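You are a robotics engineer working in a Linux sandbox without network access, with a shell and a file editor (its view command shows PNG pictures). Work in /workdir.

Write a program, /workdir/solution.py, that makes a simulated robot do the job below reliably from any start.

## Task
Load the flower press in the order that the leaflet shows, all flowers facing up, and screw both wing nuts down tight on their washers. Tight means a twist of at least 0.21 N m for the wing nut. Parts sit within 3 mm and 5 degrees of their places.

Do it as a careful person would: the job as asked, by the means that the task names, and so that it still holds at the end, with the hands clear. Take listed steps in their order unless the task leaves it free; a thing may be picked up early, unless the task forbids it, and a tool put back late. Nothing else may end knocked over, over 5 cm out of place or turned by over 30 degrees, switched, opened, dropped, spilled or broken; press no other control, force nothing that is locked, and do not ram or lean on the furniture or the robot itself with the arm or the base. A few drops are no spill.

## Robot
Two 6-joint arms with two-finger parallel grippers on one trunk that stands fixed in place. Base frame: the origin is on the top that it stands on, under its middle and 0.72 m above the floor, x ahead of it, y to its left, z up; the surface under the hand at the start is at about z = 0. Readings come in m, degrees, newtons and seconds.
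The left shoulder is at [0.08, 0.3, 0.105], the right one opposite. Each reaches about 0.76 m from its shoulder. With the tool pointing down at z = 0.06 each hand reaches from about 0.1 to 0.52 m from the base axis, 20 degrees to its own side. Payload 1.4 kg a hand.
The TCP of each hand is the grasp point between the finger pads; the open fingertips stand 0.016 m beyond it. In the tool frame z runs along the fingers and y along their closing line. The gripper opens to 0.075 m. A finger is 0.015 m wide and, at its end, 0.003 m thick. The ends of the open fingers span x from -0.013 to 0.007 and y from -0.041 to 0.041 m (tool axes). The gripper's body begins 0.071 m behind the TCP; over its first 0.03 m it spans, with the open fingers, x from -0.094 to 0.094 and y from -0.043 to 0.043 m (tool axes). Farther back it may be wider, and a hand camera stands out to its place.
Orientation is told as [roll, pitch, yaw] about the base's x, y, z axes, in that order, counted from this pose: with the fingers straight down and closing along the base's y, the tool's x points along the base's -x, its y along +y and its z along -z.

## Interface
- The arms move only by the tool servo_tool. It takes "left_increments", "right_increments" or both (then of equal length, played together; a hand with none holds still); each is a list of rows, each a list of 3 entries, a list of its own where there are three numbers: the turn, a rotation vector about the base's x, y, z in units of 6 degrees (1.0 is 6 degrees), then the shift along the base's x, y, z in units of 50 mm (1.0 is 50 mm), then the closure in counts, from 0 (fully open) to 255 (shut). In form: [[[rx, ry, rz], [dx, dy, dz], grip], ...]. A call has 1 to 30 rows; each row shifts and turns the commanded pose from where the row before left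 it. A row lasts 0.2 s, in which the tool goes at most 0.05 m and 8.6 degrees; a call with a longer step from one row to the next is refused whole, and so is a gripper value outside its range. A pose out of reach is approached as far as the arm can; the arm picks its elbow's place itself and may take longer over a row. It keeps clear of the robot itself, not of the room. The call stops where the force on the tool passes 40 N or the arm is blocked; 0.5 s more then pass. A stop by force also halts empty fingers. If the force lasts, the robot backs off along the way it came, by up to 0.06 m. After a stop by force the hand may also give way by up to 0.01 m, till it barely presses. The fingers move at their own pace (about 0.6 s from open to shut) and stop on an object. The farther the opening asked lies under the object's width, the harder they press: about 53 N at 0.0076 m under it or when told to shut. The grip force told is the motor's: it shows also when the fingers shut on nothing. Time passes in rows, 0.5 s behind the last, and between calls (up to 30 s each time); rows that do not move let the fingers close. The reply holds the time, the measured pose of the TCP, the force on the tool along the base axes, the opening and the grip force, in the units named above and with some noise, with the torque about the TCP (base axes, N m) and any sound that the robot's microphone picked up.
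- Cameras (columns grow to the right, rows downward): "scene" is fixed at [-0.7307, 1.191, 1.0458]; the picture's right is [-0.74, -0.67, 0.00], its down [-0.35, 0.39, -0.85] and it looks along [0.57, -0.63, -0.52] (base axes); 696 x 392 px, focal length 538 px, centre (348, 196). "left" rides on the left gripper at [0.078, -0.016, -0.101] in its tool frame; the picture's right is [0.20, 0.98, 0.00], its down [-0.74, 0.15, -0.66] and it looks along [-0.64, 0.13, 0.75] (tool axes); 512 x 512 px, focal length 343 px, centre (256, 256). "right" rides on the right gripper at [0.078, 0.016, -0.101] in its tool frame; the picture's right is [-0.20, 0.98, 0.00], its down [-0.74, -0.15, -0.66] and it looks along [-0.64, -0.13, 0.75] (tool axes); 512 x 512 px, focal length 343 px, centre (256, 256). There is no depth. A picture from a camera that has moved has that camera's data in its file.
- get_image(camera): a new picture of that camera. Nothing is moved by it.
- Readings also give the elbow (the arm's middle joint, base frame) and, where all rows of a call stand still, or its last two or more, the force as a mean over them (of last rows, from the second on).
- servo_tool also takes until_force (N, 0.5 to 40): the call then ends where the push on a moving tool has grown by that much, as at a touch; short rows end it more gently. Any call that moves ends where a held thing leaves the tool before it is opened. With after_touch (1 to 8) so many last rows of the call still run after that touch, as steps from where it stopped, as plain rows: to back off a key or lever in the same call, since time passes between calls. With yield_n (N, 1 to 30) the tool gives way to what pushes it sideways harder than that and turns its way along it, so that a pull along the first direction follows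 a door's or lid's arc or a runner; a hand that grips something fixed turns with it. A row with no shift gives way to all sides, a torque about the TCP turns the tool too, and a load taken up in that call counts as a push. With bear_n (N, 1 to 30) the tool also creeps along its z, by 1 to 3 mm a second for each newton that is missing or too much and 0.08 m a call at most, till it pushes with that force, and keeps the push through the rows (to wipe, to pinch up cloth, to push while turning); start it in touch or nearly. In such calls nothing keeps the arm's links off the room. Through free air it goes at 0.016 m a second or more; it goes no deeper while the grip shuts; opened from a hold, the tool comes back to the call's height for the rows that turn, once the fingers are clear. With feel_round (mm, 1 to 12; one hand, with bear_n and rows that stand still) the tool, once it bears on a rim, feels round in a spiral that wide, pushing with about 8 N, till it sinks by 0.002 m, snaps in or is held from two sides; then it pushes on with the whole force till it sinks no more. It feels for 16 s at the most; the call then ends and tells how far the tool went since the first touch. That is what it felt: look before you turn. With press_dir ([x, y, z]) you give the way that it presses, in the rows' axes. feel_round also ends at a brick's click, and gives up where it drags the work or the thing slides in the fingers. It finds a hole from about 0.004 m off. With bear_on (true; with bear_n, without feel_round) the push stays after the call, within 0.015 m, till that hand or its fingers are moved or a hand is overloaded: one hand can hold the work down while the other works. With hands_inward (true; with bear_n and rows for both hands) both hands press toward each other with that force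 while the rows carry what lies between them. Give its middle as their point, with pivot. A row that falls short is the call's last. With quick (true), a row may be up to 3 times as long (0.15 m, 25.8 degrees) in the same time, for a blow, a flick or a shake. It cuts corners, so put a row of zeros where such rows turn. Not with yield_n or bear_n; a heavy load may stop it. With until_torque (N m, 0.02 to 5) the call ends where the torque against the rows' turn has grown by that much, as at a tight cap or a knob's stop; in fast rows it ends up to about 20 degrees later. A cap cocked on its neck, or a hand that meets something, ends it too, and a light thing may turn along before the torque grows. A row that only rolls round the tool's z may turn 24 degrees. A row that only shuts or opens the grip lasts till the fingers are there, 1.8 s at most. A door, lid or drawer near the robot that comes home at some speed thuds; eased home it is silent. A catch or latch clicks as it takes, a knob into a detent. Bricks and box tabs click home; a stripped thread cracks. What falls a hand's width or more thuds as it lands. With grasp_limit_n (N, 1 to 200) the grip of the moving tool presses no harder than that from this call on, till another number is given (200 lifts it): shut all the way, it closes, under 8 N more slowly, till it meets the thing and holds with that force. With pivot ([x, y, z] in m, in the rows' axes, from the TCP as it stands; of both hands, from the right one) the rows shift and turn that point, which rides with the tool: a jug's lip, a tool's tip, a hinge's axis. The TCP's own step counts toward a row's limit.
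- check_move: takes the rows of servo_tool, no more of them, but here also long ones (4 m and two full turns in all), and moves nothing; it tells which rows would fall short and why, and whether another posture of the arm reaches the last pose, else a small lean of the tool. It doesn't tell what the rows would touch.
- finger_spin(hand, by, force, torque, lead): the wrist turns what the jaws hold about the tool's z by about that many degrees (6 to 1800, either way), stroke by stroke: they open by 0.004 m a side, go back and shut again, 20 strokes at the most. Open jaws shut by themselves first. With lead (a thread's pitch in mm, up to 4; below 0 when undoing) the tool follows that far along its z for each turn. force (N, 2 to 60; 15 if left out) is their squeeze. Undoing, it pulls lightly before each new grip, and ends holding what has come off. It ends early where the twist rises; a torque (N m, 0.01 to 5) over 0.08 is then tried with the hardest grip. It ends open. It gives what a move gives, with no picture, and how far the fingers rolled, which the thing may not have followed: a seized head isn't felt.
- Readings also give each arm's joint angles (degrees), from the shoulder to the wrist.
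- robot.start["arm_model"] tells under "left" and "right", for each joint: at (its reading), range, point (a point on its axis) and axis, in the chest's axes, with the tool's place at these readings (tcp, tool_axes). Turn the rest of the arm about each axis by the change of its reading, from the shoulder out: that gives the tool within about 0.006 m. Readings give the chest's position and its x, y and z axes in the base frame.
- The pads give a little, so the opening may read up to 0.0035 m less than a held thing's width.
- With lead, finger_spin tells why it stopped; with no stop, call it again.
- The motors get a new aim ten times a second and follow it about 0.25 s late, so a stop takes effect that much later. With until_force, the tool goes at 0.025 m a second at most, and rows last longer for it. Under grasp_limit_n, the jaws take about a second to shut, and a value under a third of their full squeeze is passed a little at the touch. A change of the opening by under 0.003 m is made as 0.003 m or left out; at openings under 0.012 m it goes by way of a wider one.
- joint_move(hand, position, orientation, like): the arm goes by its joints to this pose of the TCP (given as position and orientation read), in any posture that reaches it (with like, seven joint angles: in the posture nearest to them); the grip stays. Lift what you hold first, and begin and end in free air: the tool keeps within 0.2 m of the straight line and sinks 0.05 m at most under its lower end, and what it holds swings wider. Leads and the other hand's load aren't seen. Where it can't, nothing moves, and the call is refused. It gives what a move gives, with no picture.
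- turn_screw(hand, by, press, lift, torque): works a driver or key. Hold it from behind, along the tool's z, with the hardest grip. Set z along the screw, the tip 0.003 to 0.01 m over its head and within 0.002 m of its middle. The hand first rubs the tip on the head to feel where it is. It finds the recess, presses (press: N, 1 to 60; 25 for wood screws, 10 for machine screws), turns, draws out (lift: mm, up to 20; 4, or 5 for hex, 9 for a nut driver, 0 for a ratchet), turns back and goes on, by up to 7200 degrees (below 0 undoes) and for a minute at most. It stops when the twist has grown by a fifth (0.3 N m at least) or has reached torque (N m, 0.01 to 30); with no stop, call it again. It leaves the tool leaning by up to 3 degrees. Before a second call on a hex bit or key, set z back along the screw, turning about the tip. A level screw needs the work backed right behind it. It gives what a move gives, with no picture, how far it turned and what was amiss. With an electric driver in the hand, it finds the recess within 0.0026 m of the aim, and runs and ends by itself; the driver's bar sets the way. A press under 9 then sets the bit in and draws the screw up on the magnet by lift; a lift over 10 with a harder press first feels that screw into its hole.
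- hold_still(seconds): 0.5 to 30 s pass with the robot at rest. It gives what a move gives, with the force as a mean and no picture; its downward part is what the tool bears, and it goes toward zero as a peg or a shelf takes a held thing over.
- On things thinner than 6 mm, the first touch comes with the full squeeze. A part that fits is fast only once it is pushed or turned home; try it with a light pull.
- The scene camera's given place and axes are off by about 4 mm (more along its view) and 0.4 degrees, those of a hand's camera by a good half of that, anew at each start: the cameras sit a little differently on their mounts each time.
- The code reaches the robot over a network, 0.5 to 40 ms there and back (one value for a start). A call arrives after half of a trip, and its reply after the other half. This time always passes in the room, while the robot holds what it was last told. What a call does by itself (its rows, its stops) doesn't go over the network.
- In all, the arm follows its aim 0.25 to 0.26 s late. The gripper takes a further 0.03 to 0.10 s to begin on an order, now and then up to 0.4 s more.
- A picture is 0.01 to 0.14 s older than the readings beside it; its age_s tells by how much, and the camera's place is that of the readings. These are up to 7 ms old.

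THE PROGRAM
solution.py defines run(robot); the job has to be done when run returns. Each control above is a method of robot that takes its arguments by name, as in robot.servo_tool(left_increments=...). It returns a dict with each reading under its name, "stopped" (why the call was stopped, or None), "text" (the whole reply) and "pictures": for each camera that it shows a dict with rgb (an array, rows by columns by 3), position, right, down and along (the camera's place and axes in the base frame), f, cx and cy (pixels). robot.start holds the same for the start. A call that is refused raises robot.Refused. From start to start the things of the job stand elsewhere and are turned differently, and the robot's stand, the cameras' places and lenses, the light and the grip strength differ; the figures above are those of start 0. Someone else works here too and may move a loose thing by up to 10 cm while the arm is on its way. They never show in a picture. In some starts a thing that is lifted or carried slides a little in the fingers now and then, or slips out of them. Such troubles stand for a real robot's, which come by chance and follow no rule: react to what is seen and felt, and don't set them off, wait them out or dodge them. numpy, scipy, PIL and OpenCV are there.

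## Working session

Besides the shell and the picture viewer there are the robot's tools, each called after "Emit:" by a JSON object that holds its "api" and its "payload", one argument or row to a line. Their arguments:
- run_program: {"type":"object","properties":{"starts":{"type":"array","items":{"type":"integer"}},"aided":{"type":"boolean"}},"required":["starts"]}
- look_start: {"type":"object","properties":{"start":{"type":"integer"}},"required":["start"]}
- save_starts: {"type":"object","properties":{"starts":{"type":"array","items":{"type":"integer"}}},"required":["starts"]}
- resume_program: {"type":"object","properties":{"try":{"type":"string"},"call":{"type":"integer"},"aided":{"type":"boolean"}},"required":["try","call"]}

Start 0 reads:
time_s: 0.0
left_position: [0.3089, 0.2967, 0.1291]
left_orientation: [-0.5, -0.4, 0.3]
left_force: [-0.8, 0.3, 0.2]
left_wrist_torque: [-0.01, -0.02, 0.01]
left_gripper_width: 0.075
left_finger_force: 0.1
left_joint angles: [0.3, 4.1, 0.0, 99.4, 76.1, 89.5, 0.7]
left_elbow: [0.099, 0.3, 0.368]
right_position: [0.3087, -0.2965, 0.1304]
right_orientation: [0.5, -0.4, -0.5]
right_force: [-0.9, -0.2, -1.0]
right_wrist_torque: [0.02, 0.0, -0.03]
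right_gripper_width: 0.075
right_finger_force: 0.0
right_joint angles: [0.3, 4.1, 0.0, 99.1, 76.4, 89.5, 0.8]
right_elbow: [0.0988, -0.3, 0.3679]
chest position: [0.0002, 0.0001, 0.1049]
chest axes: [[1.0, 0.0, 0.0], [0.0, 1.0, 0.0], [0.0, 0.0, 1.0]]
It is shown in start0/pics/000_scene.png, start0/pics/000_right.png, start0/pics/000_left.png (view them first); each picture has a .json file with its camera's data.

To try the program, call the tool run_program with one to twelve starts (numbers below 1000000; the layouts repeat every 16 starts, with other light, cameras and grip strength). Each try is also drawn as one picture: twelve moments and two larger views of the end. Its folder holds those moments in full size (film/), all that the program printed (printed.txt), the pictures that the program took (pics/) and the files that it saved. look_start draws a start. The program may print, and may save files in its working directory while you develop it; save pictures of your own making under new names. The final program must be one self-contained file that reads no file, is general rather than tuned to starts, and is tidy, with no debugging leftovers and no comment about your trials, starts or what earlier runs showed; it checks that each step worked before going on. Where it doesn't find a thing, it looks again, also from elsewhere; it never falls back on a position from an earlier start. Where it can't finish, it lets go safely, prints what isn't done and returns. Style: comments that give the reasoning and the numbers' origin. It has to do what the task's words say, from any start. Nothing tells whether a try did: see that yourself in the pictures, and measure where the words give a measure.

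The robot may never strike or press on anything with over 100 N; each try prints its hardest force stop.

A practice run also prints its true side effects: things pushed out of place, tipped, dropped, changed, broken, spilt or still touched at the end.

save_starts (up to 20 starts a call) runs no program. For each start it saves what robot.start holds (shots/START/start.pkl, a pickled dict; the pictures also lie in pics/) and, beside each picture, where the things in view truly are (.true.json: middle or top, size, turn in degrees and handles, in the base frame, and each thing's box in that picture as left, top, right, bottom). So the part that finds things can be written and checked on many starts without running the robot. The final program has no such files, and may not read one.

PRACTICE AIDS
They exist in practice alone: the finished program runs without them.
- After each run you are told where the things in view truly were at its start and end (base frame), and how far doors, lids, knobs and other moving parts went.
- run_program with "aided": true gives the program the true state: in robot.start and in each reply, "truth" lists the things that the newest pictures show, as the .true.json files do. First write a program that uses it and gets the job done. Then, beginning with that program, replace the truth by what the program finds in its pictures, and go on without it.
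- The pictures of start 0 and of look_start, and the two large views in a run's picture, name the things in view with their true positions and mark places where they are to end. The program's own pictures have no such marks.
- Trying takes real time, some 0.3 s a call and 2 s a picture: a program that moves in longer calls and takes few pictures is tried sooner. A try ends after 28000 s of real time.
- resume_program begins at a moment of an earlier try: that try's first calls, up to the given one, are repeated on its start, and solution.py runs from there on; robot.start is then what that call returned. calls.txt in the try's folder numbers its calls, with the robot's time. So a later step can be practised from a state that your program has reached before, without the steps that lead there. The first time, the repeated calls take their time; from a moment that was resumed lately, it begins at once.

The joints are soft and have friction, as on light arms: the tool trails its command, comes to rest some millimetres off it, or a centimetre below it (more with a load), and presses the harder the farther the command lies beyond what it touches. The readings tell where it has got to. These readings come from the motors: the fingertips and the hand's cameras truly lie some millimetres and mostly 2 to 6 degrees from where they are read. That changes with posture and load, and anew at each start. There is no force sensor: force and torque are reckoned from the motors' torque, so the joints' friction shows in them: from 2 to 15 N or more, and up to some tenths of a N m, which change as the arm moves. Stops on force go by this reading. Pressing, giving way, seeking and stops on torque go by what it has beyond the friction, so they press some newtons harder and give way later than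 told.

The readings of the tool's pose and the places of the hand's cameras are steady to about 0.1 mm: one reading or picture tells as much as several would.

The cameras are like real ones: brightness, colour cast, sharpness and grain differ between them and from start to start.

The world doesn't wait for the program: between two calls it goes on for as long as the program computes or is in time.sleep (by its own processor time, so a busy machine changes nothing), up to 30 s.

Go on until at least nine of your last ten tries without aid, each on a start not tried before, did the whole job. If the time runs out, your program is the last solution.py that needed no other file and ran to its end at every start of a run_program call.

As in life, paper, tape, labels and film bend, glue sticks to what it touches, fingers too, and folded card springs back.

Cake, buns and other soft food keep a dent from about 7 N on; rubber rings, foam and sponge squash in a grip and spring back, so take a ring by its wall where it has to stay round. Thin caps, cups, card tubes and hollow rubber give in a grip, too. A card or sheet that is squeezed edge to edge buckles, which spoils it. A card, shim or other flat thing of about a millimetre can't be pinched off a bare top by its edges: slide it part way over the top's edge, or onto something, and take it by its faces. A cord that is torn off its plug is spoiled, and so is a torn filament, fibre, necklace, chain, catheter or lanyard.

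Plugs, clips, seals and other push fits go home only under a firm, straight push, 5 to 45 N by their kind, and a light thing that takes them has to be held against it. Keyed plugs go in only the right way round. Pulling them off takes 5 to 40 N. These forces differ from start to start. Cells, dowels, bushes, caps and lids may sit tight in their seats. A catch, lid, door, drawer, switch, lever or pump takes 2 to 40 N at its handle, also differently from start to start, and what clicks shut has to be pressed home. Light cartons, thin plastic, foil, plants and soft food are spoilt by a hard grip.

```bash
cd /workdir; ls -laR . | head -50; cat start0/pics/*.json; nproc; free -g; python3 -V
```

```text
.:
total 16
drwxr-xr-x  4 agent agent 4096 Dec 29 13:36 .
drwxr-xr-x 22 root  root  4096 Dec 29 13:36 ..
drwxr-xr-x  2 agent agent 4096 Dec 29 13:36 pics
drwxr-xr-x  3 agent agent 4096 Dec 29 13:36 start0

./pics:
total 8
drwxr-xr-x 2 agent agent 4096 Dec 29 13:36 .
drwxr-xr-x 4 agent agent 4096 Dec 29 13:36 ..

./start0:
total 12
drwxr-xr-x 3 agent agent 4096 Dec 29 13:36 .
drwxr-xr-x 4 agent agent 4096 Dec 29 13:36 ..
drwxr-xr-x 2 agent agent 4096 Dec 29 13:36 pics

./start0/pics:
total 1280
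drwxr-xr-x 2 agent agent   4096 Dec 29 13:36 .
drwxr-xr-x 3 agent agent   4096 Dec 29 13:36 ..
-rw-r--r-- 1 agent agent    199 Jan  1  1970 000_left.json
-rw-r--r-- 1 agent agent 388999 Jan  1  1970 000_left.png
-rw-r--r-- 1 agent agent    196 Jan  1  1970 000_right.json
-rw-r--r-- 1 agent agent 377037 Jan  1  1970 000_right.png
-rw-r--r-- 1 agent agent    198 Jan  1  1970 000_scene.json
-rw-r--r-- 1 agent agent 516230 Jan  1  1970 000_scene.png
{"position": [0.2298, 0.2806, 0.2301], "right": [-0.2072, 0.9782, -0.0102], "down": [0.7331, 0.1621, 0.6606], "along": [0.6478, 0.1295, -0.7507], "f": 343.1, "cx": 256.0, "cy": 256.0, "age_s": 0.091}{"position": [0.2301, -0.281, 0.2308], "right": [0.212, 0.9772, 0.0081], "down": [0.733, -0.1645, 0.6601], "along": [0.6464, -0.134, -0.7512], "f": 343.1, "cx": 256.0, "cy": 256.0, "age_s": 0.109}{"position": [-0.7307, 1.191, 1.0458], "right": [-0.7407, -0.6718, 0.0], "down": [-0.3495, 0.3853, -0.854], "along": [0.5738, -0.6326, -0.5202], "f": 538.5, "cx": 348.0, "cy": 196.0, "age_s": 0.101}2
               total        used        free      shared  buff/cache   available
Mem:               3           0           3           0           0           3
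Swap:              0           0           0
Python 3.13.15
```

View /workdir/start0/pics/000_scene.png

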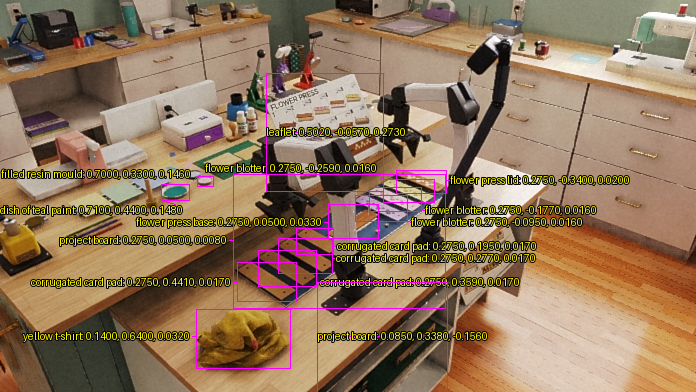

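View /workdir/start0/pics/000_right.png

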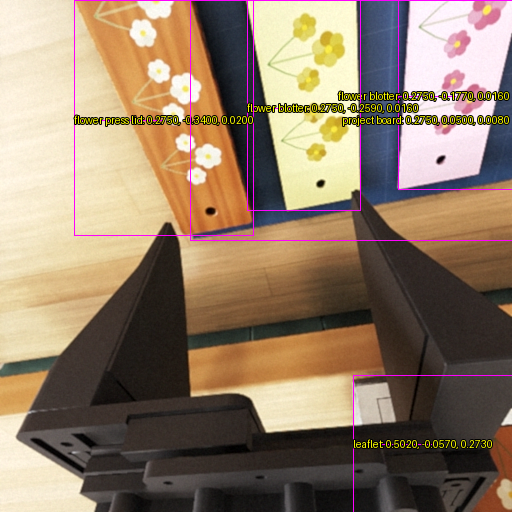

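View /workdir/start0/pics/000_left.png

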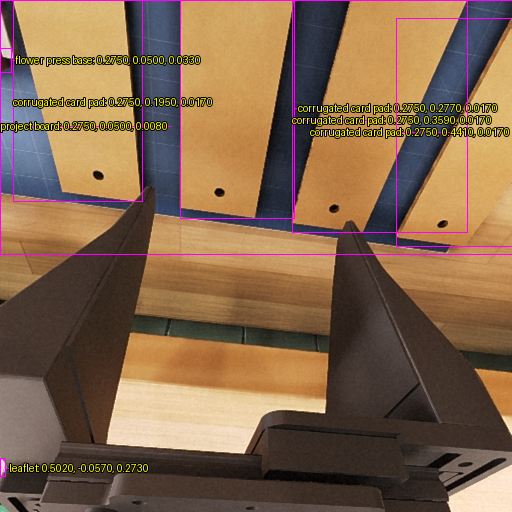

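Emit:
{"api": "save_starts", "payload": {
  "starts": [0,1,2,3,4,5,6,7,8,9,10,11,12,13,14,15]
}}

```text
shots/0: start.pkl, pics/000_scene.true.json, pics/000_right.true.json, pics/000_left.true.json
shots/1: start.pkl, pics/000_scene.true.json, pics/000_right.true.json, pics/000_left.true.json
shots/2: start.pkl, pics/000_scene.true.json, pics/000_right.true.json, pics/000_left.true.json
shots/3: start.pkl, pics/000_scene.true.json, pics/000_right.true.json, pics/000_left.true.json
shots/4: start.pkl, pics/000_scene.true.json, pics/000_right.true.json, pics/000_left.true.json
shots/5: start.pkl, pics/000_scene.true.json, pics/000_right.true.json, pics/000_left.true.json
shots/6: start.pkl, pics/000_scene.true.json, pics/000_right.true.json, pics/000_left.true.json
shots/7: start.pkl, pics/000_scene.true.json, pics/000_right.true.json, pics/000_left.true.json
shots/8: start.pkl, pics/000_scene.true.json, pics/000_right.true.json, pics/000_left.true.json
shots/9: start.pkl, pics/000_scene.true.json, pics/000_right.true.json, pics/000_left.true.json
shots/10: start.pkl, pics/000_scene.true.json, pics/000_right.true.json, pics/000_left.true.json
shots/11: start.pkl, pics/000_scene.true.json, pics/000_right.true.json, pics/000_left.true.json
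shots/12: start.pkl, pics/000_scene.true.json, pics/000_right.true.json, pics/000_left.true.json
shots/13: start.pkl, pics/000_scene.true.json, pics/000_right.true.json, pics/000_left.true.json
shots/14: start.pkl, pics/000_scene.true.json, pics/000_right.true.json, pics/000_left.true.json
shots/15: start.pkl, pics/000_scene.true.json, pics/000_right.true.json, pics/000_left.true.json
```

Emit:
{"api": "look_start", "payload": {
  "start": 1
}}

```text
time_s: 0.0
left_position: [0.3085, 0.2968, 0.1416]
left_orientation: [-0.5, -0.4, 0.5]
left_force: [-0.5, -0.5, -1.2]
left_wrist_torque: [-0.04, -0.01, -0.03]
left_gripper_width: 0.075
left_finger_force: 0.0
left_joint angles: [0.3, 4.2, 0.0, 96.4, 79.0, 89.5, 0.8]
left_elbow: [0.0991, 0.3, 0.368]
right_position: [0.309, -0.297, 0.1305]
right_orientation: [0.4, -0.5, -0.4]
right_force: [0.5, 0.1, 0.0]
right_wrist_torque: [-0.01, 0.0, 0.04]
right_gripper_width: 0.075
right_finger_force: 0.0
right_joint angles: [0.3, 4.1, 0.0, 99.1, 76.3, 89.6, 0.7]
right_elbow: [0.099, -0.3001, 0.3678]
chest position: [-0.0001, -0.0, 0.1049]
chest axes: [[1.0, 0.0, 0.0], [0.0, 1.0, 0.0], [0.0, 0.0, 1.0]]
pictures: runs/002_start1/pics/000_scene.png, runs/002_start1/pics/000_right.png, runs/002_start1/pics/000_left.png
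```

```bash
cd /workdir; ls -R shots/0; cat shots/0/pics/000_scene.true.json; echo; cat shots/0/pics/000_left.true.json; python3 -c "
import pickle
d=pickle.load(open('shots/0/start.pkl','rb'))
for k,v in d.items():
    if k!='pictures': print(k, ':', v)
print(d['pictures'].keys(), d['pictures']['left'].keys())
"; pip list 2>/dev/null
```

```text
shots/0:
pics
start.pkl

shots/0/pics:
000_left.json
000_left.png
000_left.true.json
000_right.json
000_right.png
000_right.true.json
000_scene.json
000_scene.png
000_scene.true.json
{"time_s": 0.0, "things": [{"name": "corrugated card pad", "centre": [0.275, 0.195, 0.017], "size": [0.2, 0.054, 0.004], "yaw": 0.0, "tilt": 0, "foot_top_z": [0.015, 0.019], "box": [296, 228, 333, 254]}, {"name": "flower blotter", "centre": [0.275, -0.177, 0.016], "size": [0.2, 0.054, 0.002], "yaw": 0.0, "tilt": 0, "foot_top_z": [0.015, 0.017], "box": [369, 187, 421, 211]}, {"name": "corrugated card pad", "centre": [0.275, 0.277, 0.017], "size": [0.2, 0.054, 0.004], "yaw": 0.0, "tilt": 0, "foot_top_z": [0.015, 0.019], "box": [278, 238, 332, 273]}, {"name": "flower blotter", "centre": [0.275, -0.259, 0.016], "size": [0.2, 0.054, 0.002], "yaw": 0.0, "tilt": 0, "foot_top_z": [0.015, 0.017], "box": [383, 179, 434, 202]}, {"name": "corrugated card pad", "centre": [0.275, 0.359, 0.017], "size": [0.2, 0.054, 0.004], "yaw": 0.0, "tilt": 0, "foot_top_z": [0.015, 0.019], "box": [258, 250, 316, 286]}, {"name": "flower blotter", "centre": [0.275, -0.095, 0.016], "size": [0.2, 0.054, 0.002], "yaw": 0.0, "tilt": 0, "foot_top_z": [0.015, 0.017], "box": [355, 195, 407, 221]}, {"name": "corrugated card pad", "centre": [0.275, 0.441, 0.017], "size": [0.2, 0.054, 0.004], "yaw": 0.0, "tilt": 0, "foot_top_z": [0.015, 0.019], "box": [237, 262, 296, 301]}, {"name": "flower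 press lid", "centre": [0.275, -0.34, 0.02], "size": [0.2, 0.056, 0.01], "yaw": 0.0, "tilt": 0, "foot_top_z": [0.015, 0.025], "box": [396, 170, 446, 193]}, {"name": "flower press base", "centre": [0.275, 0.05, 0.033], "size": [0.2, 0.056, 0.053], "yaw": -90.0, "tilt": 0, "foot_top_z": [0.006, 0.059], "box": [328, 204, 378, 238]}, {"name": "project board", "centre": [0.275, 0.05, 0.008], "size": [0.84, 0.24, 0.016], "yaw": -90.0, "tilt": 0, "foot_top_z": [0.0, 0.016], "box": [233, 174, 445, 308]}, {"name": "leaflet", "centre": [0.502, -0.057, 0.273], "size": [0.42, 0.193, 0.265], "yaw": -91.0, "tilt": 0, "foot_top_z": [0.14, 0.405], "box": [266, 73, 383, 191]}, {"name": "project board", "centre": [0.085, 0.338, -0.156], "size": [0.84, 0.24, 0.016], "yaw": -90.0, "tilt": 0, "foot_top_z": [-0.164, -0.148], "box": [317, 282, 447, 392]}, {"name": "filled resin mould", "centre": [0.7, 0.33, 0.146], "size": [0.052, 0.051, 0.012], "yaw": 90.0, "tilt": 0, "foot_top_z": [0.14, 0.152], "box": [197, 176, 213, 186]}, {"name": "yellow t-shirt", "centre": [0.14, 0.64, 0.032], "corners": [[0.045, 0.6, 0.013], [0.139, 0.534, 0.018], [0.255, 0.681, 0.011], [0.158, 0.749, 0.002]], "top_z": 0.114, "own_corners": [[0.144, 0.561, 0.001], [0.141, 0.633, 0.001], [0.244, 0.679, 0.001], [0.065, 0.579, 0.001]], "lies_open": 0.21, "neck": [0.165, 0.734, 0.002], "box": [196, 309, 290, 368]}, {"name": "dish of teal paint", "centre": [0.71, 0.44, 0.148], "size": [0.09, 0.088, 0.015], "yaw": 90.0, "tilt": 0, "foot_top_z": [0.14, 0.155], "box": [161, 184, 189, 200]}]}
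{"time_s": 0.0, "things": [{"name": "corrugated card pad", "centre": [0.275, 0.195, 0.017], "size": [0.2, 0.054, 0.004], "yaw": 0.0, "tilt": 0, "foot_top_z": [0.015, 0.019], "box": [13, 0, 142, 201]}, {"name": "flower blotter", "centre": [0.275, -0.177, 0.016], "size": [0.2, 0.054, 0.002], "yaw": 0.0, "tilt": 0, "foot_top_z": [0.015, 0.017]}, {"name": "corrugated card pad", "centre": [0.275, 0.277, 0.017], "size": [0.2, 0.054, 0.004], "yaw": 0.0, "tilt": 0, "foot_top_z": [0.015, 0.019], "box": [180, 0, 294, 218]}, {"name": "flower blotter", "centre": [0.275, -0.259, 0.016], "size": [0.2, 0.054, 0.002], "yaw": 0.0, "tilt": 0, "foot_top_z": [0.015, 0.017]}, {"name": "corrugated card pad", "centre": [0.275, 0.359, 0.017], "size": [0.2, 0.054, 0.004], "yaw": 0.0, "tilt": 0, "foot_top_z": [0.015, 0.019], "box": [292, 0, 467, 232]}, {"name": "flower blotter", "centre": [0.275, -0.095, 0.016], "size": [0.2, 0.054, 0.002], "yaw": 0.0, "tilt": 0, "foot_top_z": [0.015, 0.017]}, {"name": "corrugated card pad", "centre": [0.275, 0.441, 0.017], "size": [0.2, 0.054, 0.004], "yaw": 0.0, "tilt": 0, "foot_top_z": [0.015, 0.019], "box": [396, 18, 512, 246]}, {"name": "flower press lid", "centre": [0.275, -0.34, 0.02], "size": [0.2, 0.056, 0.01], "yaw": 0.0, "tilt": 0, "foot_top_z": [0.015, 0.025]}, {"name": "flower press base", "centre": [0.275, 0.05, 0.033], "size": [0.2, 0.056, 0.053], "yaw": -90.0, "tilt": 0, "foot_top_z": [0.006, 0.059], "box": [0, 48, 11, 72]}, {"name": "project board", "centre": [0.275, 0.05, 0.008], "size": [0.84, 0.24, 0.016], "yaw": -90.0, "tilt": 0, "foot_top_z": [0.0, 0.016], "box": [0, 0, 512, 254]}, {"name": "leaflet", "centre": [0.502, -0.057, 0.273], "size": [0.42, 0.193, 0.265], "yaw": -91.0, "tilt": 0, "foot_top_z": [0.14, 0.405], "box": [0, 458, 5, 476]},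 {"name": "project board", "centre": [0.085, 0.338, -0.156], "size": [0.84, 0.24, 0.016], "yaw": -90.0, "tilt": 0, "foot_top_z": [-0.164, -0.148]}, {"name": "filled resin mould", "centre": [0.7, 0.33, 0.146], "size": [0.052, 0.051, 0.012], "yaw": 90.0, "tilt": 0, "foot_top_z": [0.14, 0.152]}, {"name": "yellow t-shirt", "centre": [0.14, 0.64, 0.032], "corners": [[0.045, 0.6, 0.013], [0.139, 0.534, 0.018], [0.255, 0.681, 0.011], [0.158, 0.749, 0.002]], "top_z": 0.114, "own_corners": [[0.144, 0.561, 0.001], [0.141, 0.633, 0.001], [0.244, 0.679, 0.001], [0.065, 0.579, 0.001]], "lies_open": 0.21, "neck": [0.165, 0.734, 0.002]}, {"name": "dish of teal paint", "centre": [0.71, 0.44, 0.148], "size": [0.09, 0.088, 0.015], "yaw": 90.0, "tilt": 0, "foot_top_z": [0.14, 0.155]}]}stopped : None
text : time_s: 0.0
left_position: [0.3089, 0.2967, 0.1291]
left_orientation: [-0.5, -0.4, 0.3]
left_force: [-0.8, 0.3, 0.2]
left_wrist_torque: [-0.01, -0.02, 0.01]
left_gripper_width: 0.075
left_finger_force: 0.1
left_joint angles: [0.3, 4.1, 0.0, 99.4, 76.1, 89.5, 0.7]
left_elbow: [0.099, 0.3, 0.368]
right_position: [0.3087, -0.2965, 0.1304]
right_orientation: [0.5, -0.4, -0.5]
right_force: [-0.9, -0.2, -1.0]
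right_wrist_torque: [0.02, 0.0, -0.03]
right_gripper_width: 0.075
right_finger_force: 0.0
right_joint angles: [0.3, 4.1, 0.0, 99.1, 76.4, 89.5, 0.8]
right_elbow: [0.0988, -0.3, 0.3679]
chest position: [0.0002, 0.0001, 0.1049]
chest axes: [[1.0, 0.0, 0.0], [0.0, 1.0, 0.0], [0.0, 0.0, 1.0]]
time_s : 0.0
left_position : [0.3089, 0.2967, 0.1291]
left_orientation : [-0.5, -0.4, 0.3]
left_force : [-0.8, 0.3, 0.2]
left_wrist_torque : [-0.01, -0.02, 0.01]
left_gripper_width : 0.075
left_finger_force : 0.1
left_joint angles : [0.3, 4.1, 0.0, 99.4, 76.1, 89.5, 0.7]
left_elbow : [0.099, 0.3, 0.368]
right_position : [0.3087, -0.2965, 0.1304]
right_orientation : [0.5, -0.4, -0.5]
right_force : [-0.9, -0.2, -1.0]
right_wrist_torque : [0.02, 0.0, -0.03]
right_gripper_width : 0.075
right_finger_force : 0.0
right_joint angles : [0.3, 4.1, 0.0, 99.1, 76.4, 89.5, 0.8]
right_elbow : [0.0988, -0.3, 0.3679]
chest position : [0.0002, 0.0001, 0.1049]
chest axes : [[1.0, 0.0, 0.0], [0.0, 1.0, 0.0], [0.0, 0.0, 1.0]]
arm_model : {'left': {'at': [0.34, 4.09, 0.0, 99.36, 76.12, 89.54, 0.69], 'range': [[-148.0, 173.0], [-88.0, 118.0], [0.0, 0.0], [2.0, 175.0], [-88.0, 88.0], [2.0, 178.0], [-118.0, 118.0]], 'point': [[0.06, 0.3, -0.0409], [0.08, 0.2999, 0.0], [0.08, 0.2999, 0.0], [0.0988, 0.2997, 0.2634], [0.3511, 0.2982, 0.2648], [0.3911, 0.298, 0.1911], [0.3519, 0.298, 0.1555]], 'axis': [[0.0, 0.0, -1.0], [0.0059, 1.0, 0.0], [0.0, 0.0, 0.0], [0.0059, 1.0, 0.0], [0.0059, 1.0, 0.0], [1.0, -0.0059, 0.0076], [-0.0075, 0.008, 0.9999]], 'slides': [False, False, False, False, False, False, False], 'tcp': [0.3089, 0.2967, 0.0241], 'tool_axes': [[-1.0, -0.006, -0.0075], [-0.006, 1.0, -0.0081], [0.0075, -0.008, -0.9999]]}, 'right': {'at': [0.32, 4.09, 0.0, 99.13, 76.42, 89.54, 0.77], 'range': [[-148.0, 173.0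], [-88.0, 118.0], [0.0, 0.0], [2.0, 175.0], [-88.0, 88.0], [2.0, 178.0], [-118.0, 118.0]], 'point': [[0.06, -0.3, -0.0409], [0.08, -0.2999, 0.0], [0.08, -0.2999, 0.0], [0.0989, -0.2998, 0.2634], [0.3511, -0.2984, 0.2657], [0.391, -0.2982, 0.192], [0.3518, -0.2981, 0.1564]], 'axis': [[0.0, 0.0, 1.0], [-0.0056, 1.0, 0.0], [0.0, 0.0, 0.0], [-0.0056, 1.0, 0.0], [-0.0056, 1.0, 0.0], [-1.0, -0.0056, -0.0063], [0.0062, 0.008, -0.9999]], 'slides': [False, False, False, False, False, False, False], 'tcp': [0.3086, -0.2967, 0.0252], 'tool_axes': [[-1.0, 0.0079, -0.0062], [0.0078, 0.9999, 0.008], [0.0062, 0.008, -0.9999]]}}
dict_keys(['scene', 'right', 'left']) dict_keys(['position', 'right', 'down', 'along', 'f', 'cx', 'cy', 'age_s', 'rgb'])
```

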